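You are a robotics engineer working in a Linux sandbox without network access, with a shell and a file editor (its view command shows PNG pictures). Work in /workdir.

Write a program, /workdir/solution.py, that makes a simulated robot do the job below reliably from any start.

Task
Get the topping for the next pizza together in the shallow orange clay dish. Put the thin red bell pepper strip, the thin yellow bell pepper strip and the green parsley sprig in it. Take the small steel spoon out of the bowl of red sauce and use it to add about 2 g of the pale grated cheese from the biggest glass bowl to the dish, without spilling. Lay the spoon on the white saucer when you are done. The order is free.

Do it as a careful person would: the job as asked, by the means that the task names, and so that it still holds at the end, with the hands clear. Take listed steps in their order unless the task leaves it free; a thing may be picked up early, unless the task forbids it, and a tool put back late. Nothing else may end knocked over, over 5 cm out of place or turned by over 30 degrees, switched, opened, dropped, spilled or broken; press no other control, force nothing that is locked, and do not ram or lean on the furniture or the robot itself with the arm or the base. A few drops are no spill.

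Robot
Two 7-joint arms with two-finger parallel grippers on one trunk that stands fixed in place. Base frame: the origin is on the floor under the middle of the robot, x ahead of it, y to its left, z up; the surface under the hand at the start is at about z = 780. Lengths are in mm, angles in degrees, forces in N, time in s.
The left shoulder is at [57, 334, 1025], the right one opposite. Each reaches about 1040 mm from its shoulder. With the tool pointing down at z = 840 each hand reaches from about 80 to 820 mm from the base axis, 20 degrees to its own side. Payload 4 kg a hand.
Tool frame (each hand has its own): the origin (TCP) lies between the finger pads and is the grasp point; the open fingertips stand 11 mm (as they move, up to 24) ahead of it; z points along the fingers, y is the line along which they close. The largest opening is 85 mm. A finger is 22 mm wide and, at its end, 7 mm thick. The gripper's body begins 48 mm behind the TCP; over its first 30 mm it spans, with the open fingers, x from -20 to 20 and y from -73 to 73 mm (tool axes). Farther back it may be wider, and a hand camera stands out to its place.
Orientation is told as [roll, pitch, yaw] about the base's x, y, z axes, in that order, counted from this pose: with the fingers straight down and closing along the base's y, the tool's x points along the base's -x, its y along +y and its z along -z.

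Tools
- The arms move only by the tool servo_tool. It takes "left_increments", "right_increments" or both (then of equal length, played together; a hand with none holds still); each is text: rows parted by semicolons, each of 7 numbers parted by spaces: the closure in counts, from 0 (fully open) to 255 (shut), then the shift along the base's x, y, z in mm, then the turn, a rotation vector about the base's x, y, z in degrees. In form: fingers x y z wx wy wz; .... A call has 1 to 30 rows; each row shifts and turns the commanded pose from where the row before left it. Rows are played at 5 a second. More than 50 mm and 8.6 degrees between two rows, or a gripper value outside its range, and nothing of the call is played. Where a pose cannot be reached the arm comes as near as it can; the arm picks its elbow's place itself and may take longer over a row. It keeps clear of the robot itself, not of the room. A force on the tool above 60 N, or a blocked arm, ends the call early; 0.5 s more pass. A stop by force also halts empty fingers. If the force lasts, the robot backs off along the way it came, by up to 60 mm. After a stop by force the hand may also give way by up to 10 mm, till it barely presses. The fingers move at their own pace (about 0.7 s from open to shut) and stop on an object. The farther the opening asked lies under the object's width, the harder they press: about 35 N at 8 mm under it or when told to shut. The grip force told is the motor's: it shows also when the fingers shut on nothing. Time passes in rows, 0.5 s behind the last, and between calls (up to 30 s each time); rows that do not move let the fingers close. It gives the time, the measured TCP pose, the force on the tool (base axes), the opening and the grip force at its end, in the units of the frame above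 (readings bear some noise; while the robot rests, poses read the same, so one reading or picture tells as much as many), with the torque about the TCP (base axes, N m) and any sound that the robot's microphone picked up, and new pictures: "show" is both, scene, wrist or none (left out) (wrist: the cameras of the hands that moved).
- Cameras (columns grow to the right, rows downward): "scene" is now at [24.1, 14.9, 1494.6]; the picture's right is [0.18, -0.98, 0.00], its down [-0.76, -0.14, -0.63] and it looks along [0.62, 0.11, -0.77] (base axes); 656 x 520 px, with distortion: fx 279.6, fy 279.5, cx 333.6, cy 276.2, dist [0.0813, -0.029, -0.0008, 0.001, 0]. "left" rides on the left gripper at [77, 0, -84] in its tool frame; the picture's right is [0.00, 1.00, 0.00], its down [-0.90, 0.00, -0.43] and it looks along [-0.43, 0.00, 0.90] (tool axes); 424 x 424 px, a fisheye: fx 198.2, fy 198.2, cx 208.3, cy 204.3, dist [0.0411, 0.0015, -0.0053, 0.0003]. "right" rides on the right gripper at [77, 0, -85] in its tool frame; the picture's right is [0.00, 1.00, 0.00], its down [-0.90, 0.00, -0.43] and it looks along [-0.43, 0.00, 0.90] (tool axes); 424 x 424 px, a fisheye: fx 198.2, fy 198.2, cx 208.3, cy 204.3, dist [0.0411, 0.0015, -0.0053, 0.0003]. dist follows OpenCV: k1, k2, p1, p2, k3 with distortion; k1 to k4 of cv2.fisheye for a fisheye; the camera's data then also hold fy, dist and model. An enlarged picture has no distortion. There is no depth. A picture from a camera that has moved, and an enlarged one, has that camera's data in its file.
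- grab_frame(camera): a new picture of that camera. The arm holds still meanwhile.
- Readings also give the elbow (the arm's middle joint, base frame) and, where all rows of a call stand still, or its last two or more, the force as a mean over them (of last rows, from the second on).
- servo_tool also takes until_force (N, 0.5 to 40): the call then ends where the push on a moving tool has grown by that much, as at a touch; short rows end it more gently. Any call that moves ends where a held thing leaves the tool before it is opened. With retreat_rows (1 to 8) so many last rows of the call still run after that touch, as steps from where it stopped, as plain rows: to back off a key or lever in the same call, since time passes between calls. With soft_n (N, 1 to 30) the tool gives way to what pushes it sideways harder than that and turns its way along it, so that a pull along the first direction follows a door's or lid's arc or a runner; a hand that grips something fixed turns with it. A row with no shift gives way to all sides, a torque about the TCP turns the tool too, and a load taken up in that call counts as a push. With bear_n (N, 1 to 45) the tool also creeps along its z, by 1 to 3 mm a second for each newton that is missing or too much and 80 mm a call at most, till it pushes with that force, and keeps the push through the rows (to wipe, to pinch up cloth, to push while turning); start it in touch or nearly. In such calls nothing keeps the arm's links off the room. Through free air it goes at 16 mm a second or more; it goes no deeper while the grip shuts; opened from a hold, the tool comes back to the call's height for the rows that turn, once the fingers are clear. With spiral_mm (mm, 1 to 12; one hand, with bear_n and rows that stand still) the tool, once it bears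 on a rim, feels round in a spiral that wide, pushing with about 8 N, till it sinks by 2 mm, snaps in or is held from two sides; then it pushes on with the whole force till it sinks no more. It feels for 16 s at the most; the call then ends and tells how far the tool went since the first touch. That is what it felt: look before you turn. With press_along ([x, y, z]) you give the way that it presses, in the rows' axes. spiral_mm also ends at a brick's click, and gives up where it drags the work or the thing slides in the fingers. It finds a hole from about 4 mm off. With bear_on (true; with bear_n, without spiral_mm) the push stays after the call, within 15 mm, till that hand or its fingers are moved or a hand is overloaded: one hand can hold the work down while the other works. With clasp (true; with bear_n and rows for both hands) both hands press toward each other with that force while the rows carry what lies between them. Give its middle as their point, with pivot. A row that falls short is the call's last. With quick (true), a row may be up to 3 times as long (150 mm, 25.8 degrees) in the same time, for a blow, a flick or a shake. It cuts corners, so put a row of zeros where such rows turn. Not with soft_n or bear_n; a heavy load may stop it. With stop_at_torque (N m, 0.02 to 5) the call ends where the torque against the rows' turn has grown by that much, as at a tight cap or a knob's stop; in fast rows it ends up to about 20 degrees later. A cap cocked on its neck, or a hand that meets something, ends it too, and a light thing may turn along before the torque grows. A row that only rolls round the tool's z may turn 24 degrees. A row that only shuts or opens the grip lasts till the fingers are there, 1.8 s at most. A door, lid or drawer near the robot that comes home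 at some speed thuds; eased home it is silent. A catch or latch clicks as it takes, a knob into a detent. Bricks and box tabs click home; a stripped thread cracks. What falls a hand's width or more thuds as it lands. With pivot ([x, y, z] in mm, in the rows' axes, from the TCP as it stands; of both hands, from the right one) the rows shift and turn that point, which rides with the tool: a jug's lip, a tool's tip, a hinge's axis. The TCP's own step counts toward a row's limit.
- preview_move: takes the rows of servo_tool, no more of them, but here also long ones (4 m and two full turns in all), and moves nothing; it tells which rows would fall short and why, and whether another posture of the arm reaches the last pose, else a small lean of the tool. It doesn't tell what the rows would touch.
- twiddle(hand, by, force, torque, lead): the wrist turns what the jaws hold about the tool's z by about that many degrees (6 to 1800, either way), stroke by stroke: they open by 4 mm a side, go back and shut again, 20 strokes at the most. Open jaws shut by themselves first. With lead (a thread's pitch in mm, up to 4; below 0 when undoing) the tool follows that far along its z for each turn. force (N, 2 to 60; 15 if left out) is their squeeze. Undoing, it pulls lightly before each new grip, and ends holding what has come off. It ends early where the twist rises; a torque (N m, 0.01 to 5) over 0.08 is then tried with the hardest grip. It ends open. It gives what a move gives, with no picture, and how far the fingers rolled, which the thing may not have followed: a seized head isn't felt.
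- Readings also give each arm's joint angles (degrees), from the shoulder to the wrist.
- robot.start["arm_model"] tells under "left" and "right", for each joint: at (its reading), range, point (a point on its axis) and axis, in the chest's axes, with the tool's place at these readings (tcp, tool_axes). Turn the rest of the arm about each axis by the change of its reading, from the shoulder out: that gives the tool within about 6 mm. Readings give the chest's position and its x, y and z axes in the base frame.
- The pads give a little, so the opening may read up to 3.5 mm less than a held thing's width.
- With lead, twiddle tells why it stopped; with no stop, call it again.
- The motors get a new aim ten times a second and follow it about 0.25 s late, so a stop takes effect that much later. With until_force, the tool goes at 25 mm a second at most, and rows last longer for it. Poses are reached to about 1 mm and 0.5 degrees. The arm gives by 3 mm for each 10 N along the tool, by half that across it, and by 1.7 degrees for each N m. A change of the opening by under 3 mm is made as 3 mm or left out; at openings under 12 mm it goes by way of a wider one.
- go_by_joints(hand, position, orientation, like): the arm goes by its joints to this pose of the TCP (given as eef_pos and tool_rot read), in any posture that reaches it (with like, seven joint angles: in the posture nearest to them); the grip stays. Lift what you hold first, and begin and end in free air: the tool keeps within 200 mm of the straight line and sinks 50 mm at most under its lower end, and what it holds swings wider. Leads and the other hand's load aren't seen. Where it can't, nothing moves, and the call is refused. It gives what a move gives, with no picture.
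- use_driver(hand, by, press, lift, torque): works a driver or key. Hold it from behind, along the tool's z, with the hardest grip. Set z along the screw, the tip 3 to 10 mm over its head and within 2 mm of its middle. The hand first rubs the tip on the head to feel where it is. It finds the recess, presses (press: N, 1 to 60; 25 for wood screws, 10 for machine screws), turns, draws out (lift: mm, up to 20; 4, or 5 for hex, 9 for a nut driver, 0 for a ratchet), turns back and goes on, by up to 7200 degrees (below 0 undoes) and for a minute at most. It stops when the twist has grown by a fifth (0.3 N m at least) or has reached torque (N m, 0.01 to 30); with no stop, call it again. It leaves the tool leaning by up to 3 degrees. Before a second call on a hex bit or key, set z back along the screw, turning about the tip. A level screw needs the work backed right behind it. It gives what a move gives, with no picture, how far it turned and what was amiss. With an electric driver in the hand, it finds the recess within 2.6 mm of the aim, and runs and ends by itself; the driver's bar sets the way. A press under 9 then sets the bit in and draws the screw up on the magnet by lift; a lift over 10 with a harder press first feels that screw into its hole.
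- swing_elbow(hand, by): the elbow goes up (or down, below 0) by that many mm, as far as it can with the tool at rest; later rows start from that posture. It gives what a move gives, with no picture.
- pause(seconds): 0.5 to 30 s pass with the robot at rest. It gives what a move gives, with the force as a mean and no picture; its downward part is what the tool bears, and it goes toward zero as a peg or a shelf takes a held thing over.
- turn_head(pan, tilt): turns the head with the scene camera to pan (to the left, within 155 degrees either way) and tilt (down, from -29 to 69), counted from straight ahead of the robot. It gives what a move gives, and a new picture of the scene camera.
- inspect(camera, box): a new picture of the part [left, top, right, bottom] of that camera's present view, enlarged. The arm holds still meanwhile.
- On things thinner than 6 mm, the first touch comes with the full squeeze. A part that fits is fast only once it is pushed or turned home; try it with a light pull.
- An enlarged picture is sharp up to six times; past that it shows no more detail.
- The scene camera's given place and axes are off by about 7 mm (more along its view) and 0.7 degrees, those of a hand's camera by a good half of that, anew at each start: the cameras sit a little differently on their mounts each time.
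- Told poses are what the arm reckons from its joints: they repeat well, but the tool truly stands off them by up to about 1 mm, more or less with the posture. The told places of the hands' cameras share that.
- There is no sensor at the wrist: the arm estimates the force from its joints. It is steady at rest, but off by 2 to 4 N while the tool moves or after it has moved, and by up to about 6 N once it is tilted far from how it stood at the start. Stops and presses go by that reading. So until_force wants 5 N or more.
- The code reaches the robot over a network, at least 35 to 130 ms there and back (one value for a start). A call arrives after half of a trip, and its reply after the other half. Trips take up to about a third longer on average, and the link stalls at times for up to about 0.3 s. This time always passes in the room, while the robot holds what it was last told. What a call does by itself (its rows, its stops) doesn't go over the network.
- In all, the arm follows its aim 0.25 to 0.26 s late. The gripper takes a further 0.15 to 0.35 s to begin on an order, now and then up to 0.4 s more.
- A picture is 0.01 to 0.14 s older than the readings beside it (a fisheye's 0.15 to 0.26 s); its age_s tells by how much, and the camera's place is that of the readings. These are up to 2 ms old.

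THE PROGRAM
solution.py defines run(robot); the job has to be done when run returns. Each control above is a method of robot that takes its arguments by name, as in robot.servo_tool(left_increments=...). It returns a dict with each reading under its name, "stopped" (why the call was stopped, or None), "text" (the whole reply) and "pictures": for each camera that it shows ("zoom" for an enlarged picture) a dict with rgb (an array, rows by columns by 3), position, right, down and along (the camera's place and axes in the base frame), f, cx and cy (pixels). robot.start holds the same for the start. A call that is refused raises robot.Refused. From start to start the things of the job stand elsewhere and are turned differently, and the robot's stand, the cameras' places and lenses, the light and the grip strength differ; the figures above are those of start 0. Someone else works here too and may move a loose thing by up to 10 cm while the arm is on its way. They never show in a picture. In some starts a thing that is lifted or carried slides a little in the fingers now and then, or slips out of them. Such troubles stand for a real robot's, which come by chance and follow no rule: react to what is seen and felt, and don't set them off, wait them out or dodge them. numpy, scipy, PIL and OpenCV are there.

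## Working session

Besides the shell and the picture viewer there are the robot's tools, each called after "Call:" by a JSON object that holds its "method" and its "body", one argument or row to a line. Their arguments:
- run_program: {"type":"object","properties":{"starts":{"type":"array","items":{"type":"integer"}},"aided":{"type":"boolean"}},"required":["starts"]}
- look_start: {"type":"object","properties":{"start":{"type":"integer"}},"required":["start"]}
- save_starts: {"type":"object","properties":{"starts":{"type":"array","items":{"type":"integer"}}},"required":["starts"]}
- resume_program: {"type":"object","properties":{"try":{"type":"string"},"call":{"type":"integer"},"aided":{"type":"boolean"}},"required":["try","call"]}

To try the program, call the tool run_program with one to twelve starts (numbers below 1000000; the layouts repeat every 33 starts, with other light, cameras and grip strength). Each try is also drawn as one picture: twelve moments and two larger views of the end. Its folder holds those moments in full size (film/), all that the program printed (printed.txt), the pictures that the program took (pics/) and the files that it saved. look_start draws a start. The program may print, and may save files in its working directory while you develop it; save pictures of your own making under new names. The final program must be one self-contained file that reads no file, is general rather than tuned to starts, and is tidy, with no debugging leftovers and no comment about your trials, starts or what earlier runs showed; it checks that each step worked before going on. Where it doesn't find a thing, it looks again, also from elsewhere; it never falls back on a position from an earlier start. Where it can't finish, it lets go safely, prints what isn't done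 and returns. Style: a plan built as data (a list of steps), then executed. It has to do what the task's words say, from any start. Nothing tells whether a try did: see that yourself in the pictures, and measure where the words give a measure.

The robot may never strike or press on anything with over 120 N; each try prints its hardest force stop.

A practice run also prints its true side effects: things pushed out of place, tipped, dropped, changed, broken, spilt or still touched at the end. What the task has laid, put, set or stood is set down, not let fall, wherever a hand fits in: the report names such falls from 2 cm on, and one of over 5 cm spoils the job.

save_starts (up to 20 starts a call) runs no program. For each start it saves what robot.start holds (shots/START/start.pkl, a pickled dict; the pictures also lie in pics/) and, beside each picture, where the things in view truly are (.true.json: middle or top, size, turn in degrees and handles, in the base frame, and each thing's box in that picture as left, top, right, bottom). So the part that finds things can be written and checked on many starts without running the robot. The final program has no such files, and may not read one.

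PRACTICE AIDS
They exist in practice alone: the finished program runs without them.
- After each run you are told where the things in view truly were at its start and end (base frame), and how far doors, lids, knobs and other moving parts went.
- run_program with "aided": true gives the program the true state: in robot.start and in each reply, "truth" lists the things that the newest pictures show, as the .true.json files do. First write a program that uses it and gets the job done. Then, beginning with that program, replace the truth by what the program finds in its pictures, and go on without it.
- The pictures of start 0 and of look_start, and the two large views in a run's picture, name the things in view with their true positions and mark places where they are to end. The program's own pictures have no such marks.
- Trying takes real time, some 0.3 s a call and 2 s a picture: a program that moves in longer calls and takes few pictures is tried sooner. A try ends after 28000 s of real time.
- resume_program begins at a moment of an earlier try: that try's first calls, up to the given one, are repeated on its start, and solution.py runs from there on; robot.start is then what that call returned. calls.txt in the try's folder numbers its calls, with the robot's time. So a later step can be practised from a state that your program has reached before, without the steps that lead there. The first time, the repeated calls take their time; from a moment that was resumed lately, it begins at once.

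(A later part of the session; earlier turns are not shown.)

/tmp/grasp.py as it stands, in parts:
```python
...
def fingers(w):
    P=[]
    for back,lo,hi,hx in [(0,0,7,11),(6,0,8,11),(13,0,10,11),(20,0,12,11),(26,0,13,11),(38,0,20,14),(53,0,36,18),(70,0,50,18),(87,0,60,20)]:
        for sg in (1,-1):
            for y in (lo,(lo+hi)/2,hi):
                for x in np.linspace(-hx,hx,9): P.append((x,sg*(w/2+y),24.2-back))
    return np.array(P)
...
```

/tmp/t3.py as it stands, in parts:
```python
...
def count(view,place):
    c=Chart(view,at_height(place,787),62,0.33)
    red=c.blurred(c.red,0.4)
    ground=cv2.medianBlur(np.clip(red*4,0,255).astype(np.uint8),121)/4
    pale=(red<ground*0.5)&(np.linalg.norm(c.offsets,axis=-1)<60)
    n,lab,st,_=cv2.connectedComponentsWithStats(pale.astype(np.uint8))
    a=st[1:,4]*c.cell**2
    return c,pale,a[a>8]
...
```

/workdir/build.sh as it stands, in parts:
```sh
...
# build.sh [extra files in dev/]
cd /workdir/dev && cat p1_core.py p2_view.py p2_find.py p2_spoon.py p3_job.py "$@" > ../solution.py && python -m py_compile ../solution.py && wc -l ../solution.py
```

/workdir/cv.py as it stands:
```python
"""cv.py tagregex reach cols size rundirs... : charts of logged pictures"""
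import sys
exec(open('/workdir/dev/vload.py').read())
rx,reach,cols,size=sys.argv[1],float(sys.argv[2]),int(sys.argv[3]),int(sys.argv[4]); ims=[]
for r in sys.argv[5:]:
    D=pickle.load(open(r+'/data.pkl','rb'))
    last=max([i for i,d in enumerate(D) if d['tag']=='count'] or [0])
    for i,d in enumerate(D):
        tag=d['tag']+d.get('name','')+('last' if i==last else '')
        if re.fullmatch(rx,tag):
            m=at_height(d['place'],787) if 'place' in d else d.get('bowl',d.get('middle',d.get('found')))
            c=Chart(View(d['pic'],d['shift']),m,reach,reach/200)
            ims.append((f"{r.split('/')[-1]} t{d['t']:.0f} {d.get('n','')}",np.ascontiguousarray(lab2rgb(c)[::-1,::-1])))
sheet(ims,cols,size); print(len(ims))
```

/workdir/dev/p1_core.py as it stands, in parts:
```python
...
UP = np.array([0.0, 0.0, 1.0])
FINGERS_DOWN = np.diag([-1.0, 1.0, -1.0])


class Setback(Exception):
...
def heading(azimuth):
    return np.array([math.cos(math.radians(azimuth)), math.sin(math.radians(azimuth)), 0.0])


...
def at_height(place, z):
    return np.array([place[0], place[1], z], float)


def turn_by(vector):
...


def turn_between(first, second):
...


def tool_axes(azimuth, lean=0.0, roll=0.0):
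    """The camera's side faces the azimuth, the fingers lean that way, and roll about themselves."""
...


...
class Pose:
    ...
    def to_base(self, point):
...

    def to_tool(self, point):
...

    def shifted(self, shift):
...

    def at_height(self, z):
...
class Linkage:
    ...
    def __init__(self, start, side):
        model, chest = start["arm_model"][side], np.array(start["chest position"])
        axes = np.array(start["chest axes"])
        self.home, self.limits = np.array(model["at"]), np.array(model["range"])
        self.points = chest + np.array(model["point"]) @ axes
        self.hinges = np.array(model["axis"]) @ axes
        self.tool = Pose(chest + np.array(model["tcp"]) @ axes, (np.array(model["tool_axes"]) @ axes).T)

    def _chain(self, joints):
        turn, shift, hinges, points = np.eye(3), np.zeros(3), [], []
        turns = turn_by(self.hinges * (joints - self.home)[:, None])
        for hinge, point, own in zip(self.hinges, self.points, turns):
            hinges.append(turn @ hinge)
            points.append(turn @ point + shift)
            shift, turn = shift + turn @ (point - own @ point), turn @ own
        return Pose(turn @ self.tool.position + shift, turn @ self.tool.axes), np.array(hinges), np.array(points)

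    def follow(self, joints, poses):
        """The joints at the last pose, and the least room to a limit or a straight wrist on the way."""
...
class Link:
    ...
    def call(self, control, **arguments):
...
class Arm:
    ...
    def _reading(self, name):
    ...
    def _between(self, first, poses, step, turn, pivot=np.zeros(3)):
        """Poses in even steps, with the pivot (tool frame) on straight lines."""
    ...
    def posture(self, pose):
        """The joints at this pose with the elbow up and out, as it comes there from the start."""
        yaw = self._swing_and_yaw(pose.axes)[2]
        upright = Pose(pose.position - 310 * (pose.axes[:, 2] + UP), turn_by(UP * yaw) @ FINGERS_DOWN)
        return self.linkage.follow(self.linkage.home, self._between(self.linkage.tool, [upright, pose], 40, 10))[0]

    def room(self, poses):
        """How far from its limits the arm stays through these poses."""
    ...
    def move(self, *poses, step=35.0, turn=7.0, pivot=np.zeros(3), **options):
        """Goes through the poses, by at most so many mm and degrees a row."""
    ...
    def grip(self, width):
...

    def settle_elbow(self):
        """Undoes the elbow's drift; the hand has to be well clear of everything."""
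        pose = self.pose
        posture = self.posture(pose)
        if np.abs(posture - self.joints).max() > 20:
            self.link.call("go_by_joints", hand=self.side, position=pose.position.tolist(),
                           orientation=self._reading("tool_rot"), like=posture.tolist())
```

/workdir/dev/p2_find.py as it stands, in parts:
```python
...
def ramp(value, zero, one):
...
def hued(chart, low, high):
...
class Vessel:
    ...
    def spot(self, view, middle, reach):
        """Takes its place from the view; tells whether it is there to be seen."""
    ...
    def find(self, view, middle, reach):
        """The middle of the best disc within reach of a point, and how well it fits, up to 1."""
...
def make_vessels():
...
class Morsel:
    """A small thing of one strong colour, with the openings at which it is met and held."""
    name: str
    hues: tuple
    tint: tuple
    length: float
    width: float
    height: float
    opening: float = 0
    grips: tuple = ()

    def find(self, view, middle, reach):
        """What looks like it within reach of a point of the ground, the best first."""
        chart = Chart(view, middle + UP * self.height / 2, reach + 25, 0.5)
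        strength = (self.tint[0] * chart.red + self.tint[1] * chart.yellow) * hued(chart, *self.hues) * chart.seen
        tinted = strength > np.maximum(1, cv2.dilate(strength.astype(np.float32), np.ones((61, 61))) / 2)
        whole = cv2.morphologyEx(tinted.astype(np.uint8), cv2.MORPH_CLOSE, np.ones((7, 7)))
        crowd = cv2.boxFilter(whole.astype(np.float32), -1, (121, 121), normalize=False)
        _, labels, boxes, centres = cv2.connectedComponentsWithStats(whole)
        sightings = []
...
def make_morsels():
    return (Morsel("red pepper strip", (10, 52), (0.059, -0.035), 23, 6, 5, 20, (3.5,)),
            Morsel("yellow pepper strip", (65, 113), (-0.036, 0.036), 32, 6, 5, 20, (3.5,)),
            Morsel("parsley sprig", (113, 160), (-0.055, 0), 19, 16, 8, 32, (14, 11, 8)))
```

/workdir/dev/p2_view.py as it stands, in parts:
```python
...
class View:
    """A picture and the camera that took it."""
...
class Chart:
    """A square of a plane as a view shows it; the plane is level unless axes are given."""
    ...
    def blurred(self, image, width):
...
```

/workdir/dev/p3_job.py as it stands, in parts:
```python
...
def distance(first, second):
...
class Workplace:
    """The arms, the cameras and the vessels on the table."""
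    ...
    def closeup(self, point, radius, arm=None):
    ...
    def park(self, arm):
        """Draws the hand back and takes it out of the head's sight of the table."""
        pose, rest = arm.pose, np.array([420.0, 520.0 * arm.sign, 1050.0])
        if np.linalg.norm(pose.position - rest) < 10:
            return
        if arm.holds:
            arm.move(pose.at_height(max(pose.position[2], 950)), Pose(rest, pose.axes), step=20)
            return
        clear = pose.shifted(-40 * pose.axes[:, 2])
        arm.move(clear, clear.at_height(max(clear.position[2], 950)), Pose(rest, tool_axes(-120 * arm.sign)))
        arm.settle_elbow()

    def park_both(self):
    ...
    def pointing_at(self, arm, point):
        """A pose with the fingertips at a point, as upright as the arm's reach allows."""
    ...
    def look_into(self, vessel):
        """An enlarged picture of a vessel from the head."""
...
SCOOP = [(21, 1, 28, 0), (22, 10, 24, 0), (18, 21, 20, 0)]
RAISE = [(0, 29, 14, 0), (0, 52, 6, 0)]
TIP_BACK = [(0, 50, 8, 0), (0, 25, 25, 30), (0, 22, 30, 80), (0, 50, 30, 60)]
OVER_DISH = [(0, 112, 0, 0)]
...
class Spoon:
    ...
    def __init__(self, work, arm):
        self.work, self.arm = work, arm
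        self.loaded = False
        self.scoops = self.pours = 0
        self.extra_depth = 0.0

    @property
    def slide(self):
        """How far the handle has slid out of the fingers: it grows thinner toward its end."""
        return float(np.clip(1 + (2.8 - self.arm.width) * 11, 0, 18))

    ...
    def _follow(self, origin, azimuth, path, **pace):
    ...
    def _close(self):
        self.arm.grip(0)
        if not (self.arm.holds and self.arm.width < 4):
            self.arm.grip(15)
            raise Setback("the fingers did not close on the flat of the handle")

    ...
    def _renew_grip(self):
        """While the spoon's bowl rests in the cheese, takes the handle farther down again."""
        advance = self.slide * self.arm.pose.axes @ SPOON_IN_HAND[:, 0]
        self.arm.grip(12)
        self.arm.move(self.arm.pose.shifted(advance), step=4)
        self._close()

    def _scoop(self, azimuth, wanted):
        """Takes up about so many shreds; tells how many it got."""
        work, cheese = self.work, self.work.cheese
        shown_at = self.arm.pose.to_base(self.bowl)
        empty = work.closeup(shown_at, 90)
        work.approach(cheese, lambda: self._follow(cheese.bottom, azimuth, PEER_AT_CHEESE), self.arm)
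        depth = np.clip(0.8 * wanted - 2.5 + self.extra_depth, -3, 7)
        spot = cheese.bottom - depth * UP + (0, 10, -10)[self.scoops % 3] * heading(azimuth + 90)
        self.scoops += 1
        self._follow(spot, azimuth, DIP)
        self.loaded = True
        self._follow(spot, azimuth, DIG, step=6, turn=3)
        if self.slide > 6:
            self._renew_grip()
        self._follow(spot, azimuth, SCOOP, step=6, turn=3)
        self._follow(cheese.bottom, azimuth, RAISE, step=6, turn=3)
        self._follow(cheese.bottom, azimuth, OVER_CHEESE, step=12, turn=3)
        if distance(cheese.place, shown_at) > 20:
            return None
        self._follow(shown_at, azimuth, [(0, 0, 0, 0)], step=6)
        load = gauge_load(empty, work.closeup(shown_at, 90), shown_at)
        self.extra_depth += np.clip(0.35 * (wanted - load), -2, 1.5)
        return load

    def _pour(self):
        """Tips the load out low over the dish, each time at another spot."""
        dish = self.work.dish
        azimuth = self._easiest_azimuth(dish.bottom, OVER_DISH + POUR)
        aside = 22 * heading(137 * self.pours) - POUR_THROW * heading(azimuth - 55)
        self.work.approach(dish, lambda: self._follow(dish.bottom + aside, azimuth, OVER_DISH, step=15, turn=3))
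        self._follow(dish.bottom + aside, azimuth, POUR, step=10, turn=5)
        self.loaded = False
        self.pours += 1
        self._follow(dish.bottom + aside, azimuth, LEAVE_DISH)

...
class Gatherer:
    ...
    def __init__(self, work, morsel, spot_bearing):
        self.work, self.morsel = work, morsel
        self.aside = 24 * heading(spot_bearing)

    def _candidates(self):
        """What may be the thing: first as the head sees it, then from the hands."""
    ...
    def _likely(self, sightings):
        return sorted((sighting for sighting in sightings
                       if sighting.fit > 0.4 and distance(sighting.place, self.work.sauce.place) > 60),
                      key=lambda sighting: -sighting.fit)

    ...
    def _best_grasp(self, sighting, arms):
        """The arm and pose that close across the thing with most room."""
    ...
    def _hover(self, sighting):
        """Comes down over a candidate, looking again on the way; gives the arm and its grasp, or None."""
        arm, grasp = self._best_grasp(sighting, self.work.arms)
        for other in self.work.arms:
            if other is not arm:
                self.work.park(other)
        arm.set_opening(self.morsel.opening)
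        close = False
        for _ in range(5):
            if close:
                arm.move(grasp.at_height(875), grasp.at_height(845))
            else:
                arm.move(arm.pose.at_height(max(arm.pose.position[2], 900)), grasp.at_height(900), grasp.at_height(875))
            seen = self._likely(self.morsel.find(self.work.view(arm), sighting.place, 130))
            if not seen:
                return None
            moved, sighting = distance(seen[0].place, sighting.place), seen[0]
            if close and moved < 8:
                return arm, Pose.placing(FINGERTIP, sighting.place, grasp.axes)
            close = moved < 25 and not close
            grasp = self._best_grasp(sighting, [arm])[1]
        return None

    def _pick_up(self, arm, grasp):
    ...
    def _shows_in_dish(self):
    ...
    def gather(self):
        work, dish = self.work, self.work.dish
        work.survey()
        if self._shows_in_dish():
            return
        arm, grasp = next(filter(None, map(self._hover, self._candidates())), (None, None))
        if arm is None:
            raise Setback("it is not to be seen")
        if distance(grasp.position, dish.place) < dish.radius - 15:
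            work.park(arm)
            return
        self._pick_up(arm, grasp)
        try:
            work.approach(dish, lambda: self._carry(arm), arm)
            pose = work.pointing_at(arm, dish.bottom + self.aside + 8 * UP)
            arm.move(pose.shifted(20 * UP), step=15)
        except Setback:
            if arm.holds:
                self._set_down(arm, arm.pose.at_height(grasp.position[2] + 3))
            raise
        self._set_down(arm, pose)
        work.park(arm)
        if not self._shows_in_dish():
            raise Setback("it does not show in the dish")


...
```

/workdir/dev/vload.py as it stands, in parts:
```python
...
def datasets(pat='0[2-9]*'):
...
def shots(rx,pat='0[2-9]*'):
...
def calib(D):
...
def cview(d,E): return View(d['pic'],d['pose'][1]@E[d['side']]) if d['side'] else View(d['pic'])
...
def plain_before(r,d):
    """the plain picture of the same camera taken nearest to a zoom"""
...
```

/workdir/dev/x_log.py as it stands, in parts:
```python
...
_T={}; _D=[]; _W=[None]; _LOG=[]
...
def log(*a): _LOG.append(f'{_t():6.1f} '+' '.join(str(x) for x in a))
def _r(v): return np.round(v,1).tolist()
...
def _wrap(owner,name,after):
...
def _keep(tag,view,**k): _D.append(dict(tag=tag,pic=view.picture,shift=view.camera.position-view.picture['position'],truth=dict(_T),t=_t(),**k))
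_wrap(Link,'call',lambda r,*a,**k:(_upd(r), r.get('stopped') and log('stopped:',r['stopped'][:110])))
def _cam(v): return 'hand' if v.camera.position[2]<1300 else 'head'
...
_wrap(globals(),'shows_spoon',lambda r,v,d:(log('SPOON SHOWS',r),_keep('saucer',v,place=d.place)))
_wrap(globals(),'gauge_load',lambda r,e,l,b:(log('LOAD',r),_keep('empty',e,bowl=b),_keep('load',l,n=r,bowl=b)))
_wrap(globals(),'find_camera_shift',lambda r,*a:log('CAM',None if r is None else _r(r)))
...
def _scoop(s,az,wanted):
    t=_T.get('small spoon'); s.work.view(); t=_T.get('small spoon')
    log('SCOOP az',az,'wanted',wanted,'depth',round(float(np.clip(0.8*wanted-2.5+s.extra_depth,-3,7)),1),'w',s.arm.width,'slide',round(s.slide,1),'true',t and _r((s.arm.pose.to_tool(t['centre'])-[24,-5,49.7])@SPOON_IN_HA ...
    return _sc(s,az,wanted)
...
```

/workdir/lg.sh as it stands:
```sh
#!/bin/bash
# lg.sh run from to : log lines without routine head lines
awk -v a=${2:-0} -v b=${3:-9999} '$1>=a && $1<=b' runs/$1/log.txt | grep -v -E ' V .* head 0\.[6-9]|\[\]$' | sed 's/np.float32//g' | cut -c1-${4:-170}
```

View /tmp/m.png

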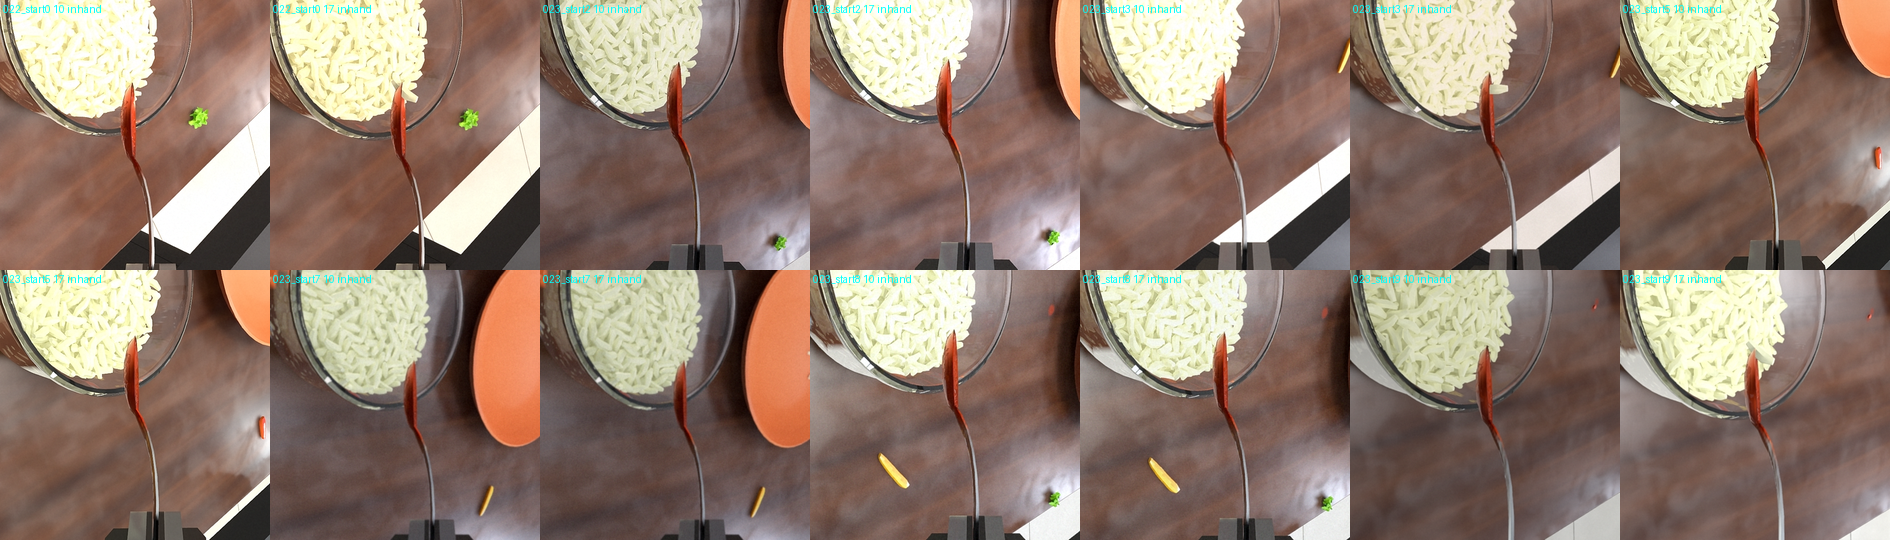

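```bash
cd /workdir && cat > ed.py <<'EOF'
class Ed:
    def __init__(s,p): s.p='/workdir/dev/'+p; s.s=open(s.p).read()
    def __call__(s,a,b):
        assert s.s.count(a)==1,(s.s.count(a),a); s.s=s.s.replace(a,b); open(s.p,'w').write(s.s)
EOF
python - <<'EOF'
from ed import Ed
e=Ed('p2_spoon.py')
e('''def count_shreds(view, dish):
    """How many shreds of cheese lie in the dish, by the pale patches on the clay."""
    chart = Chart(view, at_height(dish.place, dish.floor + 2), 64, 0.33)
    lab = chart.blurred(np.dstack([chart.light, chart.red, chart.yellow]), 0.4)
    clay = cv2.medianBlur(np.clip(lab * 2 + 20, 0, 255).astype(np.uint8), 121) / 2 - 10
    paler = (lab - clay) @ [0.5, -1, -0.5] * (np.linalg.norm(chart.offsets, axis=-1) < 62)
''','''def measure_slide(view, tool):
    """How far the held spoon's red tip stands beyond its place in a fresh grip."""
    chart = Chart(view, tool.to_base(SPOON_BOWL), 40, 0.5, tool.axes @ SPOON_IN_HAND[:, (0, 2, 1)])
    red = (hued(chart, 15, 48) * ramp(chart.chroma, 24, 36) > 0.5) & (np.abs(chart.offsets[..., 1]) < 10)
    _, labels, boxes, _ = cv2.connectedComponentsWithStats(red.astype(np.uint8))
    if len(boxes) < 2 or boxes[1:, cv2.CC_STAT_AREA].max() * chart.cell ** 2 < 40:
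        return None
    return chart.offsets[labels == boxes[1:, cv2.CC_STAT_AREA].argmax() + 1][:, 0].max() - SPOON_TIP


def contrast_to_clay(view, dish):
    """A chart of the dish, and how the colour at each of its points differs from the bare clay's."""
    chart = Chart(view, dish.bottom + 2 * UP, 70, 0.33)
    lab = chart.blurred(np.dstack([chart.light, chart.red, chart.yellow]), 0.4)
    clay = cv2.medianBlur(np.clip(lab * 2 + 20, 0, 255).astype(np.uint8), 151) / 2 - 10
    return chart, (lab - clay) * (np.linalg.norm(chart.offsets, axis=-1, keepdims=True) < 64)


def shows_dark_strip(view, dish):
    """A red strip on its side mirrors the clay, and shows only as a darker bar."""
    chart, contrast = contrast_to_clay(view, dish)
    darker = np.clip(contrast @ [-0.7, 1, 0], -12, 12).astype(np.float32)
    offsets = np.moveaxis(np.mgrid[-30:31, -30:31], 0, -1) * chart.cell
    bars = ((np.abs(offsets @ turn_by(UP * azimuth)[:2, :2]) < (9, 2)).all(-1) for azimuth in range(0, 180, 15))
    return max(cv2.filter2D(darker, -1, bar / bar.sum()).max() for bar in bars)


def count_shreds(view, dish):
    """How many shreds of cheese lie in the dish, by the pale patches on the clay."""
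    chart, contrast = contrast_to_clay(view, dish)
    paler = contrast @ [0.5, -1, -0.5]
''')
e('''SHRED_AREA = 46.0
''','''SHRED_AREA = 46.0

# The handle is held by its faces, at 36 degrees to the fingers: the spoon's axes and bowl in the tool frame.
SPOON_IN_HAND = turn_by([0, -54, 0]) @ turn_by([-90, 0, 0])
SPOON_BOWL = np.array([42.8, -7.5, 75.6])
SPOON_TIP = 18.0
''')
e=Ed('p3_job.py')
e('''# The handle is held by its faces, at 36 degrees to the fingers.
SPOON_IN_HAND = turn_by([0, -54, 0]) @ turn_by([-90, 0, 0])
SPOON_BOWL = np.array([42.8, -7.5, 75.6])
''','')
EOF
cat > /tmp/t9.py <<'EOF'
exec(open('/workdir/dev/vload.py').read())
for r,D in datasets('02[23]*'):
    E=calib(D)
    for d in D:
        if d['tag']=='inhand':
            P=Pose(*d['pose']); t=((P.to_tool(d['truth']['small spoon']['centre'])-[24,-5,49.7])@SPOON_IN_HAND).round(1)
            print(r,d['width'],t,measure_slide(cview(d,E),P),[measure_slide(cview(x,E),P) for x in plain_before(r,d)[-1:]])
V=make_vessels()[0]
for r in sorted(glob.glob('/workdir/runs/02[56]*')):
    D=pickle.load(open(r+'/data.pkl','rb')); o=[]
    L=[d for d in D if d['tag']=='morsel' and d['reach']==84]
    for d in L[:2]+L[-1:]:
        V.place=d['middle']; o.append(round(float(shows_dark_strip(View(d['pic'],d['shift']),V)),1))
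    n=[]
    for d in D:
        if d['tag']=='count': V.place=d['place']; v=View(d['pic'],d['shift']); n.append((d['n'],count_shreds(v,V),round(float(shows_dark_strip(v,V)),1)))
    print(r[-10:],o,n)
for n,d in shots('count','02[23]*'):
    v=View(d['pic']); V.spot(v,d['aim'],35); print(n,count_shreds(v,V),round(float(shows_dark_strip(v,V)),1),end='; ')
EOF
python /tmp/t9.py
```

```text
022_start0 2.8 [-2.1 -0.2  0.3] -3.5 [np.float64(-5.5)]
022_start0 2.8 [-2.  -0.1 -0.4] -6.0 [np.float64(-7.5)]
023_start2 2.9 [-0.2  1.5  0.5] 1.0 [np.float64(-2.5)]
023_start2 2.9 [-0.7  0.9 -0.7] 1.0 [np.float64(-2.0)]
023_start3 2.8 [-1.4  0.9 -1.3] -5.0 [np.float64(-7.5)]
023_start3 2.8 [ 1.5  0.2 -1.7] -2.5 [np.float64(-6.5)]
023_start5 2.8 [-1.8 -1.4  0.5] -3.0 [np.float64(-6.0)]
023_start5 2.8 [-1.4 -1.6  0.7] -2.5 [np.float64(-5.5)]
023_start7 2.8 [-2.5  0.6  0.2] -3.0 [None]
023_start7 2.8 [-2.9  1.2  0. ] -4.0 [None]
023_start8 2.9 [-2.8  2.1  0.1] -2.5 [np.float64(-5.5)]
023_start8 2.9 [-2.4  2.5 -0. ] -2.5 []
023_start9 2.7 [ 2.5  0.6 -1.3] 2.0 [np.float64(-1.5)]
023_start9 2.4 [ 7.9  0.4 -1.3] 6.0 [np.float64(3.0)]
025_start0 [2.7, 12.0, 12.0] [(0, 0, 2.2), (4, 4, 2.4), (6, 6, 2.3), (12, 12, 2.3), (15, 15, 3.0)]
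025_start1 [3.0, 12.0, 12.0] [(0, 0, 2.6), (4, 4, 2.5), (7, 7, 3.0), (19, 20, 3.0)]
26_start10 [3.9, 11.0, 11.0] [(0, 0, 3.5), (7, 7, 4.0), (17, 17, 4.1)]
026_start2 [5.4, 12.0, 12.0] [(0, 0, 5.5), (6, 6, 5.5), (16, 16, 5.7)]
026_start3 [4.2, 10.6, 10.6] [(0, 0, 3.2), (9, 9, 4.1), (12, 12, 4.0), (18, 18, 4.1)]
026_start4 [] []
026_start6 [3.4, 12.0, 10.8] [(0, 0, 1.6), (11, 11, 3.1), (15, 15, 3.2)]
026_start9 [4.2, 11.0, 9.5] [(0, 0, 1.3), (12, 12, 4.2), (12, 12, 4.1), (20, 20, 4.3)]
22_0#15 5 6.4; 22_0#22 6 6.5; 23_2#15 1 5.4; 23_2#22 8 6.7; 23_3#15 4 8.0; 23_3#22 10 8.1; 23_5#15 1 9.4; 23_5#22 3 9.3; 23_7#15 3 3.2; 23_7#22 4 3.3; 23_8#15 1 5.6; 23_8#22 2 5.8; 23_9#15 5 3.1; 23_9#22 10 3.7; 
```

```bash
cd /workdir && python - <<'EOF'
from ed import Ed
e=Ed('p2_spoon.py')
e("SPOON_TIP = 18.0","SPOON_TIP = 17.0")
e("for bar in bars)\n","for bar in bars) > 7.5\n")
e=Ed('p1_core.py')
e('''FINGERS_DOWN = np.diag([-1.0, 1.0, -1.0])
''','''FINGERS_DOWN = np.diag([-1.0, 1.0, -1.0])
ELBOW_OUT = np.array([-20.0, 25.0, -60.0, 85.0, 22.0, 85.0, 140.0])
''')
e('''        self.home, self.limits =''','''        self.angles, self.limits =''')
e('''np.array(model["tool_axes"]) @ axes).T)
''','''np.array(model["tool_axes"]) @ axes).T)
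        self.home = self._chain(ELBOW_OUT)[0]
''')
e("(joints - self.home)","(joints - self.angles)")
e('''elbow up and out, as it comes there from the start."""''','''elbow up and out."""''')
e("self.linkage.follow(self.linkage.home, self._between(self.linkage.tool, [upright","self.linkage.follow(ELBOW_OUT, self._between(self.linkage.home, [upright")
e('''    def settle_elbow(self):
        """Undoes the elbow's drift; the hand has to be well clear of everything."""
        pose = self.pose
        posture = self.posture(pose)
        if np.abs(posture - self.joints).max() > 20:
            self.link.call("go_by_joints", hand=self.side, position=pose.position.tolist(),
                           orientation=self._reading("tool_rot"), like=posture.tolist())''','''    def settle_at(self, pose):
        """Takes this pose with the elbow up and out; the hand has to be well clear of everything."""
        posture = self.posture(pose)
        if np.abs(posture - self.joints).max() > 20:
            orientation = Rotation.from_matrix(pose.axes @ FINGERS_DOWN).as_euler("xyz", degrees=True)
            self.link.call("go_by_joints", hand=self.side, position=pose.position.tolist(),
                           orientation=orientation.tolist(), like=posture.tolist())''')
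e=Ed('p3_job.py')
e('''        pose, rest = arm.pose, np.array([420.0, 520.0 * arm.sign, 1050.0])
        if np.linalg.norm(pose.position - rest) < 10:
            return
        if arm.holds:
            arm.move(pose.at_height(max(pose.position[2], 950)), Pose(rest, pose.axes), step=20)
            return
        clear = pose.shifted(-40 * pose.axes[:, 2])
        arm.move(clear, clear.at_height(max(clear.position[2], 950)), Pose(rest, tool_axes(-120 * arm.sign)))
        arm.settle_elbow()
''','''        pose = arm.pose
        rest = Pose(np.array([420.0, 520.0 * arm.sign, 1050.0]), pose.axes if arm.holds else tool_axes(-120 * arm.sign))
        if pose.position[2] < 950:
            clear = pose if arm.holds else pose.shifted(-40 * pose.axes[:, 2])
            arm.move(clear, clear.at_height(960))
        if np.linalg.norm(pose.position - rest.position) > 10:
            with suppress(Setback):
                arm.move(rest)
        if not arm.holds:
            arm.settle_at(rest)
''')
e('''        self.extra_depth = 0.0
''','''        self.extra_depth = self.seen_slide = 0.0
''')
e('''        """How far the handle has slid out of the fingers: it grows thinner toward its end."""
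        return float(np.clip(1 + (2.8 - self.arm.width) * 11, 0, 18))''','''        """How far the spoon has slid out of the fingers: as last seen, or as felt by its thinning handle."""
        return min(16, max(self.seen_slide, (2.75 - self.arm.width) * 12))''')
e('''        self.arm.grip(0)
''','''        self.arm.grip(0)
        self.seen_slide = 0.0
''')
e("advance = self.slide * self.arm","advance = (self.slide + 1) * self.arm")
e('''        depth = np.clip(''','''        self.seen_slide = measure_slide(work.closeup(self.arm.pose.to_base(self.bowl), 45, self.arm), self.arm.pose) or 0.0
        depth = np.clip(''')
e("if self.slide > 6:","if self.slide > 4:")
e('''        self._follow(cheese.bottom, azimuth, RAISE, step=6, turn=3)
''','''        self._follow(cheese.bottom, azimuth, RAISE, step=6, turn=3)
        self._follow(cheese.bottom, azimuth, SHAKE_OFF, step=12)
''')
e('''RAISE = [(0, 29, 14, 0), (0, 52, 6, 0)]
''','''RAISE = [(0, 29, 14, 0), (0, 45, 7, 0)]
SHAKE_OFF = [(5, 45, 7, 3), (-5, 45, 7, -3), (5, 45, 7, 3), (-5, 45, 7, -3), (0, 52, 6, 0)]
''')
e('''        self.aside = 24 * heading(spot_bearing)
''','''        self.aside = 24 * heading(spot_bearing)
        self.lifted = False
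''')
e('''        return sorted((sighting for sighting in sightings
                       if sighting.fit > 0.4 and distance(sighting.place, self.work.sauce.place) > 60),
                      key=lambda sighting: -sighting.fit)''','''        """The good ones among the sightings, the best first; sauce and spoon don't count."""
        return sorted((sighting for sighting in sightings if sighting.fit > 0.4
                       and min(distance(sighting.place, [self.work.sauce.place, self.work.saucer.place])) > 60),
                      key=lambda sighting: -sighting.fit)''')
e('''            if not seen:
                return None
''','''            if not seen:
                break
''')
e('''            grasp = self._best_grasp(sighting, [arm])[1]
        return None''','''            grasp = self._best_grasp(sighting, [arm])[1]
        self.work.park(arm)
        return None''')
e('''        dish = self.work.dish
        return any(sighting.fit > 0.35 and distance(sighting.place, dish.place) < dish.radius - 15
                   for sighting in self.morsel.find(self.work.look_into(dish), dish.bottom, dish.radius))
''','''        dish = self.work.dish
        view = self.work.look_into(dish)
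        return (any(sighting.fit > 0.35 and distance(sighting.place, dish.place) < dish.radius - 15
                    for sighting in self.morsel.find(view, dish.bottom, dish.radius))
                or self.morsel.mirrors_clay and shows_dark_strip(view, dish))
''')
e("        if self._shows_in_dish():","        if self.lifted and self._shows_in_dish():")
e('''        self._pick_up(arm, grasp)
''','''        self._pick_up(arm, grasp)
        self.lifted = True
''')
e=Ed('p2_find.py')
e("    opening: float = 0\n    grips: tuple = ()\n","    opening: float\n    grips: tuple\n    mirrors_clay: bool = False\n")
e("23, 6, 5, 20, (3.5,))","23, 6, 5, 20, (3.5,), mirrors_clay=True)")
e=Ed('x_log.py')
e("_wrap(globals(),'gauge_load'","""def _ms(r,v,P):
    t=_T.get('small spoon'); log('SLIDE',r,'w',_W[0].left.width,'true',t and _r((P.to_tool(t['centre'])-[24,-5,49.7])@SPOON_IN_HAND))
_wrap(globals(),'measure_slide',_ms)
_wrap(globals(),'shows_dark_strip',lambda r,*a:log('DARK',r))
_wrap(globals(),'gauge_load'""")
e("""    t=_T.get('small spoon'); s.work.view(); t=_T.get('small spoon')
""","")
e(""",'w',s.arm.width,'slide',round(s.slide,1),'true',t and _r((s.arm.pose.to_tool(t['centre'])-[24,-5,49.7])@SPOON_IN_HAND),t and (t['yaw'],t['tilt']))""",")")
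e("r.get('stopped') and log(","a[1]=='go_by_joints' and log('JOINTS',k['hand'],np.round(r[k['hand']+'_joint angles']),np.round(k['like'])), r.get('stopped') and log(")
EOF
./build.sh x_log.py; cat > /tmp/t8.py <<'EOF'
exec(open('/workdir/dev/vload.py').read()); exec(open('/workdir/dev/p3_job.py').read())
for s in (0,4,17,42):
    class R: start=pickle.load(open(f'/workdir/shots/{s}/start.pkl','rb'))
    W=Workplace(R)
    for a in W.arms:
        h=a.linkage.home; p=W.pointing_at(a,np.array([640,-140,900.0])); print(s,a.side,h.position.round(),turn_between(FINGERS_DOWN,h.axes).round(),round(a.room([p])),a.posture(p).round(),a.posture(Pose(np.array([420.0, 520.0 * a.sign, 1050.0]),tool_axes(-120*a.sign))).round())
EOF
python /tmp/t8.py
```

```text
1097 ../solution.py
0 left [ 443.  200. 1060.] [ 2.  2. -1.] 41 [ 34.  56. -16.  43.  15.  67.  -6.] [-60.  19. -43.  89.  13.  78. 135.]
0 right [ 443. -200. 1060.] [-2.  2.  1.] 41 [ 13.  47. -12.  58.   9.  76.  -5.] [-60.  19. -43.  88.  13.  78. 135.]
4 left [ 443.  200. 1060.] [ 2.  2. -1.] 41 [ 34.  56. -16.  43.  15.  67.  -6.] [-60.  19. -43.  89.  13.  78. 135.]
4 right [ 443. -201. 1060.] [-2.  2.  1.] 41 [ 13.  47. -12.  58.   9.  76.  -5.] [-60.  19. -43.  89.  13.  78. 135.]
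17 left [ 443.  200. 1060.] [ 2.  2. -1.] 41 [ 34.  56. -16.  43.  15.  67.  -6.] [-60.  19. -43.  89.  13.  78. 135.]
17 right [ 443. -200. 1060.] [-2.  2.  1.] 41 [ 13.  47. -12.  58.   9.  76.  -5.] [-60.  19. -43.  89.  13.  78. 135.]
42 left [ 443.  200. 1060.] [ 2.  2. -1.] 41 [ 34.  56. -16.  43.  15.  67.  -6.] [-60.  19. -43.  88.  13.  78. 135.]
42 right [ 443. -200. 1060.] [-2.  2.  1.] 41 [ 13.  47. -12.  58.   9.  76.  -5.] [-59.  19. -43.  88.  13.  78. 135.]
```

Call:
{"method": "run_program", "body": {
  "starts": [4,17,42,5,7,8,11,12],
  "aided": true
}}

```text
start 4: the program ran to its end; ended at 329 s after 223 calls; force stops 0; side effects: parsley broken; picture: runs/027_start4/film.png
truly, at the start (base frame, mm): clay dish middle [640.0, -140.0, 793.0], turned -90.0 degrees; bell pepper strip middle [440.0, -44.0, 782.0], turned 68.0 degrees; parsley sprig middle [513.0, -439.0, 784.0], turned 106.0 degrees; small spoon middle [568.0, -324.0, 806.0], turned 126.0 degrees; grated cheese bowl middle [579.0, 46.0, 807.0], turned -93.0 degrees; saucer top [535.0, 317.0, 784.0], turned -4.0 degrees; pizza sauce bowl middle [580.0, -340.0, 799.0], turned 90.0 degrees; sweetcorn bowl middle [755.0, -306.0, 799.0], turned -90.0 degrees; saucer middle [535.0, 317.0, 788.0], turned -4.0 degrees; diced tomato bowl middle [771.0, -228.0, 799.0], turned -90.0 degrees; bread slice middle [826.0, -476.0, 813.0]; bread slice middle [844.0, -458.0, 800.0]; serving board middle [864.0, -444.0, 788.0], turned -61.0 degrees; olive bowl middle [878.0, -255.0, 803.0], turned -90.0 degrees
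truly, at the end (base frame, mm): bell pepper strip middle [625.0, -119.0, 791.0], turned 141.0 degrees; clay dish middle [640.0, -140.0, 793.0], turned -90.0 degrees; bell pepper strip middle [629.0, -123.0, 787.0], turned 68.0 degrees; parsley sprig middle [627.0, -154.0, 789.0], turned 141.0 degrees; small spoon middle [524.0, 322.0, 790.0], turned 150.0 degrees; grated cheese bowl middle [578.0, 46.0, 807.0], turned -93.0 degrees; saucer top [535.0, 317.0, 784.0], turned -4.0 degrees; pizza sauce bowl middle [581.0, -341.0, 799.0], turned 88.0 degrees; saucer middle [535.0, 317.0, 788.0], turned -4.0 degrees
Setback in 'take the spoon out of the sauce': the left arm was stopped in row 1 (left hand): the held thing left the tool; the commanded pose is now the measured one
Setback in 'put the red pepper strip in the dish': the left arm fell short of its aim
Setback in 'put the red pepper strip in the dish': the left arm fell short of its aim
Setback in 'put the red pepper strip in the dish': the left arm fell short of its aim
Setback in 'put the red pepper strip in the dish': the left arm fell short of its aim
Setback in 'put the red pepper strip in the dish': the left arm fell short of its aim
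Setback in 'put the red pepper strip in the dish': the left arm fell short of its aim
Setback in 'put the red pepper strip in the dish': the left arm fell short of its aim
Not done: put the red pepper strip in the dish
time 328.8 counts [0, 4, 7, 14] loads [5, 3, 9]

start 17: the program ran to its end; ended at 302 s after 202 calls; force stops 0; side effects: none; picture: runs/027_start17/film.png
truly, at the start (base frame, mm): bell pepper strip middle [435.0, -1.0, 782.0], turned -16.0 degrees; clay dish middle [590.0, -40.0, 793.0], turned -90.0 degrees; parsley sprig middle [565.0, 75.0, 784.0], turned 47.0 degrees; small spoon middle [518.0, -224.0, 806.0], turned 126.0 degrees; grated cheese bowl middle [593.0, 189.0, 807.0], turned -19.0 degrees; saucer top [560.0, 354.0, 784.0], turned 95.0 degrees; saucer middle [560.0, 354.0, 788.0], turned 95.0 degrees; pizza sauce bowl middle [530.0, -240.0, 799.0], turned 90.0 degrees; sweetcorn bowl middle [705.0, -206.0, 799.0], turned -90.0 degrees; diced tomato bowl middle [721.0, -128.0, 799.0], turned -90.0 degrees
truly, at the end (base frame, mm): bell pepper strip middle [576.0, -14.0, 787.0], turned -148.0 degrees; clay dish middle [590.0, -40.0, 793.0], turned -90.0 degrees; bell pepper strip middle [630.0, -31.0, 787.0], turned 29.0 degrees; parsley sprig middle [578.0, -63.0, 788.0], turned -50.0 degrees; small spoon middle [548.0, 362.0, 790.0], turned 150.0 degrees; grated cheese bowl middle [593.0, 189.0, 807.0], turned -19.0 degrees; saucer top [560.0, 354.0, 784.0], turned 95.0 degrees; saucer middle [560.0, 354.0, 788.0], turned 95.0 degrees; pizza sauce bowl middle [531.0, -242.0, 799.0], turned 89.0 degrees
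The topping is in the dish and the spoon on the saucer.
time 301.3 counts [0, 6, 10, 17] loads [6, 4, 7]

start 42: the program ran to its end; ended at 297 s after 201 calls; force stops 0; side effects: none; picture: runs/027_start42/film.png
truly, at the start (base frame, mm): bell pepper strip middle [416.0, 318.0, 782.0], turned 20.0 degrees; clay dish middle [640.0, -40.0, 793.0], turned -90.0 degrees; bell pepper strip middle [604.0, -151.0, 782.0], turned -23.0 degrees; small spoon middle [568.0, -224.0, 806.0], turned 126.0 degrees; grated cheese bowl middle [607.0, 231.0, 807.0], turned -141.0 degrees; saucer top [543.0, 392.0, 784.0], turned 3.0 degrees; saucer middle [543.0, 392.0, 788.0], turned 3.0 degrees; pizza sauce bowl middle [580.0, -240.0, 799.0], turned 90.0 degrees; pan support middle [903.0, 466.0, 883.0], turned -90.0 degrees; sweetcorn bowl middle [755.0, -206.0, 799.0], turned -90.0 degrees; diced tomato bowl middle [771.0, -128.0, 799.0], turned -90.0 degrees
truly, at the end (base frame, mm): bell pepper strip middle [629.0, -19.0, 787.0], turned 147.0 degrees; clay dish middle [640.0, -40.0, 793.0], turned -90.0 degrees; bell pepper strip middle [673.0, -36.0, 787.0], turned 24.0 degrees; parsley sprig middle [621.0, -60.0, 790.0], turned 178.0 degrees; small spoon middle [525.0, 398.0, 792.0], turned 158.0 degrees; grated cheese bowl middle [607.0, 231.0, 807.0], turned -141.0 degrees; saucer top [543.0, 392.0, 784.0], turned 3.0 degrees; saucer middle [543.0, 392.0, 788.0], turned 3.0 degrees; pizza sauce bowl middle [580.0, -240.0, 799.0], turned 90.0 degrees
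The topping is in the dish and the spoon on the saucer.
time 296.9 counts [0, 5, 11, 17] loads [5, 7, 7]

start 5: the program ran to its end; ended at 291 s after 203 calls; force stops 0; side effects: none; picture: runs/027_start5/film.png
truly, at the start (base frame, mm): clay dish middle [528.0, -110.0, 793.0], turned -91.0 degrees; bell pepper strip middle [363.0, -85.0, 782.0], turned 178.0 degrees; parsley sprig middle [320.0, -266.0, 784.0], turned -150.0 degrees; small spoon middle [468.0, -274.0, 806.0], turned 126.0 degrees; grated cheese bowl middle [546.0, 86.0, 807.0], turned 39.0 degrees; saucer top [408.0, 289.0, 784.0], turned 77.0 degrees; pizza sauce bowl middle [480.0, -290.0, 799.0], turned 90.0 degrees; sweetcorn bowl middle [655.0, -256.0, 799.0], turned -90.0 degrees; diced tomato bowl middle [671.0, -178.0, 799.0], turned -90.0 degrees; saucer middle [408.0, 289.0, 788.0], turned 77.0 degrees; bread slice middle [726.0, -426.0, 813.0]; olive bowl middle [778.0, -205.0, 803.0], turned -90.0 degrees; bread slice middle [744.0, -408.0, 800.0]; serving board middle [764.0, -394.0, 788.0], turned -61.0 degrees; chilli flake bowl middle [723.0, 68.0, 795.0], turned -90.0 degrees
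truly, at the end (base frame, mm): bell pepper strip middle [522.0, -84.0, 788.0], turned 135.0 degrees; clay dish middle [528.0, -110.0, 793.0], turned -91.0 degrees; bell pepper strip middle [557.0, -108.0, 790.0], turned 19.0 degrees; parsley sprig middle [514.0, -131.0, 790.0], turned 163.0 degrees; small spoon middle [398.0, 302.0, 791.0], turned 129.0 degrees; grated cheese bowl middle [546.0, 86.0, 807.0], turned 39.0 degrees; saucer top [408.0, 289.0, 784.0], turned 77.0 degrees; pizza sauce bowl middle [480.0, -290.0, 799.0], turned 89.0 degrees; saucer middle [408.0, 289.0, 788.0], turned 77.0 degrees; bread slice middle [726.0, -426.0, 813.0]; bread slice middle [744.0, -408.0, 800.0]; serving board middle [764.0, -394.0, 788.0], turned -61.0 degrees; pan support middle [803.0, 416.0, 883.0], turned -90.0 degrees; sweetcorn bowl middle [655.0, -256.0, 799.0], turned -90.0 degrees; frying pan middle [864.0, 476.0, 929.0], turned 46.0 degrees
The topping is in the dish and the spoon on the saucer.
time 290.4 counts [0, 6, 11, 16] loads [8, 6, 3]

start 7: the program ran to its end; ended at 332 s after 238 calls; force stops 0; side effects: none; picture: runs/027_start7/film.png
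truly, at the start (base frame, mm): clay dish middle [640.0, -40.0, 793.0], turned -90.0 degrees; small spoon middle [568.0, -224.0, 806.0], turned 126.0 degrees; grated cheese bowl middle [667.0, 147.0, 807.0], turned -51.0 degrees; saucer top [473.0, 367.0, 784.0], turned 12.0 degrees; saucer middle [473.0, 367.0, 788.0], turned 12.0 degrees; pizza sauce bowl middle [580.0, -240.0, 799.0], turned 90.0 degrees
truly, at the end (base frame, mm): bell pepper strip middle [627.0, -15.0, 790.0], turned -155.0 degrees; clay dish middle [640.0, -40.0, 793.0], turned -90.0 degrees; bell pepper strip middle [664.0, -34.0, 789.0], turned 130.0 degrees; parsley sprig middle [628.0, -66.0, 788.0], turned 7.0 degrees; small spoon middle [461.0, 376.0, 791.0], turned 148.0 degrees; grated cheese bowl middle [667.0, 147.0, 807.0], turned -51.0 degrees; saucer top [473.0, 367.0, 784.0], turned 12.0 degrees; saucer middle [473.0, 367.0, 788.0], turned 12.0 degrees; pizza sauce bowl middle [581.0, -240.0, 799.0], turned 89.0 degrees
The topping is in the dish and the spoon on the saucer.
time 332.0 counts [0, 7, 12, 13, 13, 16] loads [8, 8, 1, 0, 2]

start 8: the program ran to its end; ended at 339 s after 245 calls; force stops 0; side effects: none; picture: runs/027_start8/film.png
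truly, at the start (base frame, mm): bell pepper strip middle [462.0, 123.0, 782.0], turned -152.0 degrees; clay dish middle [496.0, -144.0, 793.0], turned 6.0 degrees; parsley sprig middle [363.0, -53.0, 784.0], turned 71.0 degrees; small spoon middle [518.0, -324.0, 806.0], turned 126.0 degrees; grated cheese bowl middle [575.0, 112.0, 807.0], turned -38.0 degrees; saucer top [532.0, 389.0, 784.0], turned 142.0 degrees; pizza sauce bowl middle [530.0, -340.0, 799.0], turned 90.0 degrees; sweetcorn bowl middle [705.0, -306.0, 799.0], turned -90.0 degrees; diced tomato bowl middle [721.0, -228.0, 799.0], turned -90.0 degrees; saucer middle [532.0, 389.0, 788.0], turned 142.0 degrees; olive bowl middle [828.0, -255.0, 803.0], turned -90.0 degrees; bread slice middle [776.0, -476.0, 813.0]; chilli flake bowl middle [773.0, 18.0, 795.0], turned -90.0 degrees; bread slice middle [794.0, -458.0, 800.0]; serving board middle [814.0, -444.0, 788.0], turned -61.0 degrees
truly, at the end (base frame, mm): bell pepper strip middle [483.0, -122.0, 787.0], turned -47.0 degrees; clay dish middle [496.0, -144.0, 793.0], turned 6.0 degrees; bell pepper strip middle [521.0, -136.0, 789.0], turned 58.0 degrees; parsley sprig middle [469.0, -174.0, 789.0], turned 109.0 degrees; small spoon middle [517.0, 393.0, 791.0], turned 160.0 degrees; grated cheese bowl middle [575.0, 112.0, 807.0], turned -38.0 degrees; saucer top [532.0, 389.0, 784.0], turned 142.0 degrees; saucer middle [532.0, 389.0, 788.0], turned 142.0 degrees; pizza sauce bowl middle [530.0, -340.0, 799.0], turned 89.0 degrees; bread slice middle [776.0, -476.0, 813.0]; sweetcorn bowl middle [705.0, -306.0, 799.0], turned -90.0 degrees
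Setback in 'put the parsley sprig in the dish': it did not come along
The topping is in the dish and the spoon on the saucer.
time 338.4 counts [0, 4, 10, 13, 18] loads [4, 6, 4, 5]

start 11: the program ran to its end; ended at 267 s after 180 calls; force stops 0; side effects: none; picture: runs/027_start11/film.png
truly, at the start (base frame, mm): bell pepper strip middle [460.0, 29.0, 782.0], turned -139.0 degrees; clay dish middle [590.0, -40.0, 793.0], turned -90.0 degrees; bell pepper strip middle [386.0, -37.0, 782.0], turned 123.0 degrees; parsley sprig middle [574.0, 102.0, 784.0], turned -30.0 degrees; small spoon middle [518.0, -224.0, 806.0], turned 126.0 degrees; grated cheese bowl middle [480.0, 265.0, 807.0], turned 93.0 degrees; saucer top [563.0, 469.0, 784.0], turned 113.0 degrees; pizza sauce bowl middle [530.0, -240.0, 799.0], turned 90.0 degrees; sweetcorn bowl middle [705.0, -206.0, 799.0], turned -90.0 degrees; diced tomato bowl middle [721.0, -128.0, 799.0], turned -90.0 degrees; olive bowl middle [828.0, -155.0, 803.0], turned -90.0 degrees; bread slice middle [776.0, -376.0, 813.0]; bread slice middle [794.0, -358.0, 800.0]; serving board middle [814.0, -344.0, 788.0], turned -61.0 degrees; pizza seasoning bowl middle [830.0, 15.0, 795.0], turned -90.0 degrees; chilli flake bowl middle [773.0, 118.0, 795.0], turned -90.0 degrees
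truly, at the end (base frame, mm): bell pepper strip middle [581.0, -15.0, 788.0], turned -30.0 degrees; clay dish middle [590.0, -40.0, 793.0], turned -90.0 degrees; bell pepper strip middle [619.0, -36.0, 790.0], turned 25.0 degrees; parsley sprig middle [574.0, -61.0, 789.0], turned -106.0 degrees; small spoon middle [550.0, 469.0, 790.0], turned 169.0 degrees; grated cheese bowl middle [480.0, 265.0, 807.0], turned 93.0 degrees; saucer top [563.0, 469.0, 784.0], turned 113.0 degrees; saucer middle [563.0, 469.0, 788.0], turned 113.0 degrees; pizza sauce bowl middle [530.0, -240.0, 799.0], turned 90.0 degrees
The topping is in the dish and the spoon on the saucer.
time 267.0 counts [0, 12, 15] loads [12, 3]

start 12: the program ran to its end; ended at 288 s after 205 calls; force stops 0; side effects: parsley broken; picture: runs/027_start12/film.png
truly, at the start (base frame, mm): bell pepper strip middle [326.0, 74.0, 782.0], turned 74.0 degrees; clay dish middle [540.0, -140.0, 793.0], turned -90.0 degrees; bell pepper strip middle [382.0, -232.0, 782.0], turned -168.0 degrees; parsley sprig middle [426.0, -238.0, 784.0], turned 19.0 degrees; small spoon middle [468.0, -324.0, 806.0], turned 126.0 degrees; grated cheese bowl middle [473.0, 71.0, 807.0], turned -44.0 degrees; saucer top [389.0, 375.0, 784.0], turned 77.0 degrees; pizza sauce bowl middle [480.0, -340.0, 799.0], turned 90.0 degrees; sweetcorn bowl middle [655.0, -306.0, 799.0], turned -90.0 degrees; diced tomato bowl middle [671.0, -228.0, 799.0], turned -90.0 degrees; saucer middle [389.0, 375.0, 788.0], turned 77.0 degrees; chilli flake bowl middle [723.0, 18.0, 795.0], turned -90.0 degrees; olive bowl middle [778.0, -255.0, 803.0], turned -90.0 degrees; bread slice middle [726.0, -476.0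, 813.0]; bread slice middle [744.0, -458.0, 800.0]; serving board middle [764.0, -444.0, 788.0], turned -61.0 degrees
truly, at the end (base frame, mm): bell pepper strip middle [531.0, -121.0, 787.0], turned 136.0 degrees; clay dish middle [540.0, -140.0, 793.0], turned -90.0 degrees; bell pepper strip middle [568.0, -142.0, 787.0], turned -44.0 degrees; parsley sprig middle [530.0, -158.0, 789.0], turned -92.0 degrees; small spoon middle [379.0, 388.0, 791.0], turned 139.0 degrees; grated cheese bowl middle [473.0, 71.0, 807.0], turned -44.0 degrees; saucer top [389.0, 375.0, 784.0], turned 77.0 degrees; saucer middle [389.0, 375.0, 788.0], turned 77.0 degrees; pizza sauce bowl middle [481.0, -340.0, 799.0], turned 89.0 degrees; bread slice middle [726.0, -476.0, 813.0]; sweetcorn bowl middle [655.0, -306.0, 799.0], turned -90.0 degrees; bread slice middle [744.0, -458.0, 800.0]; serving board middle [764.0, -444.0, 788.0], turned -61.0 degrees; pan support middle [803.0, 366.0, 883.0], turned -90.0 degrees
The topping is in the dish and the spoon on the saucer.
time 287.8 counts [0, 5, 12, 16] loads [6, 8, 4]
```

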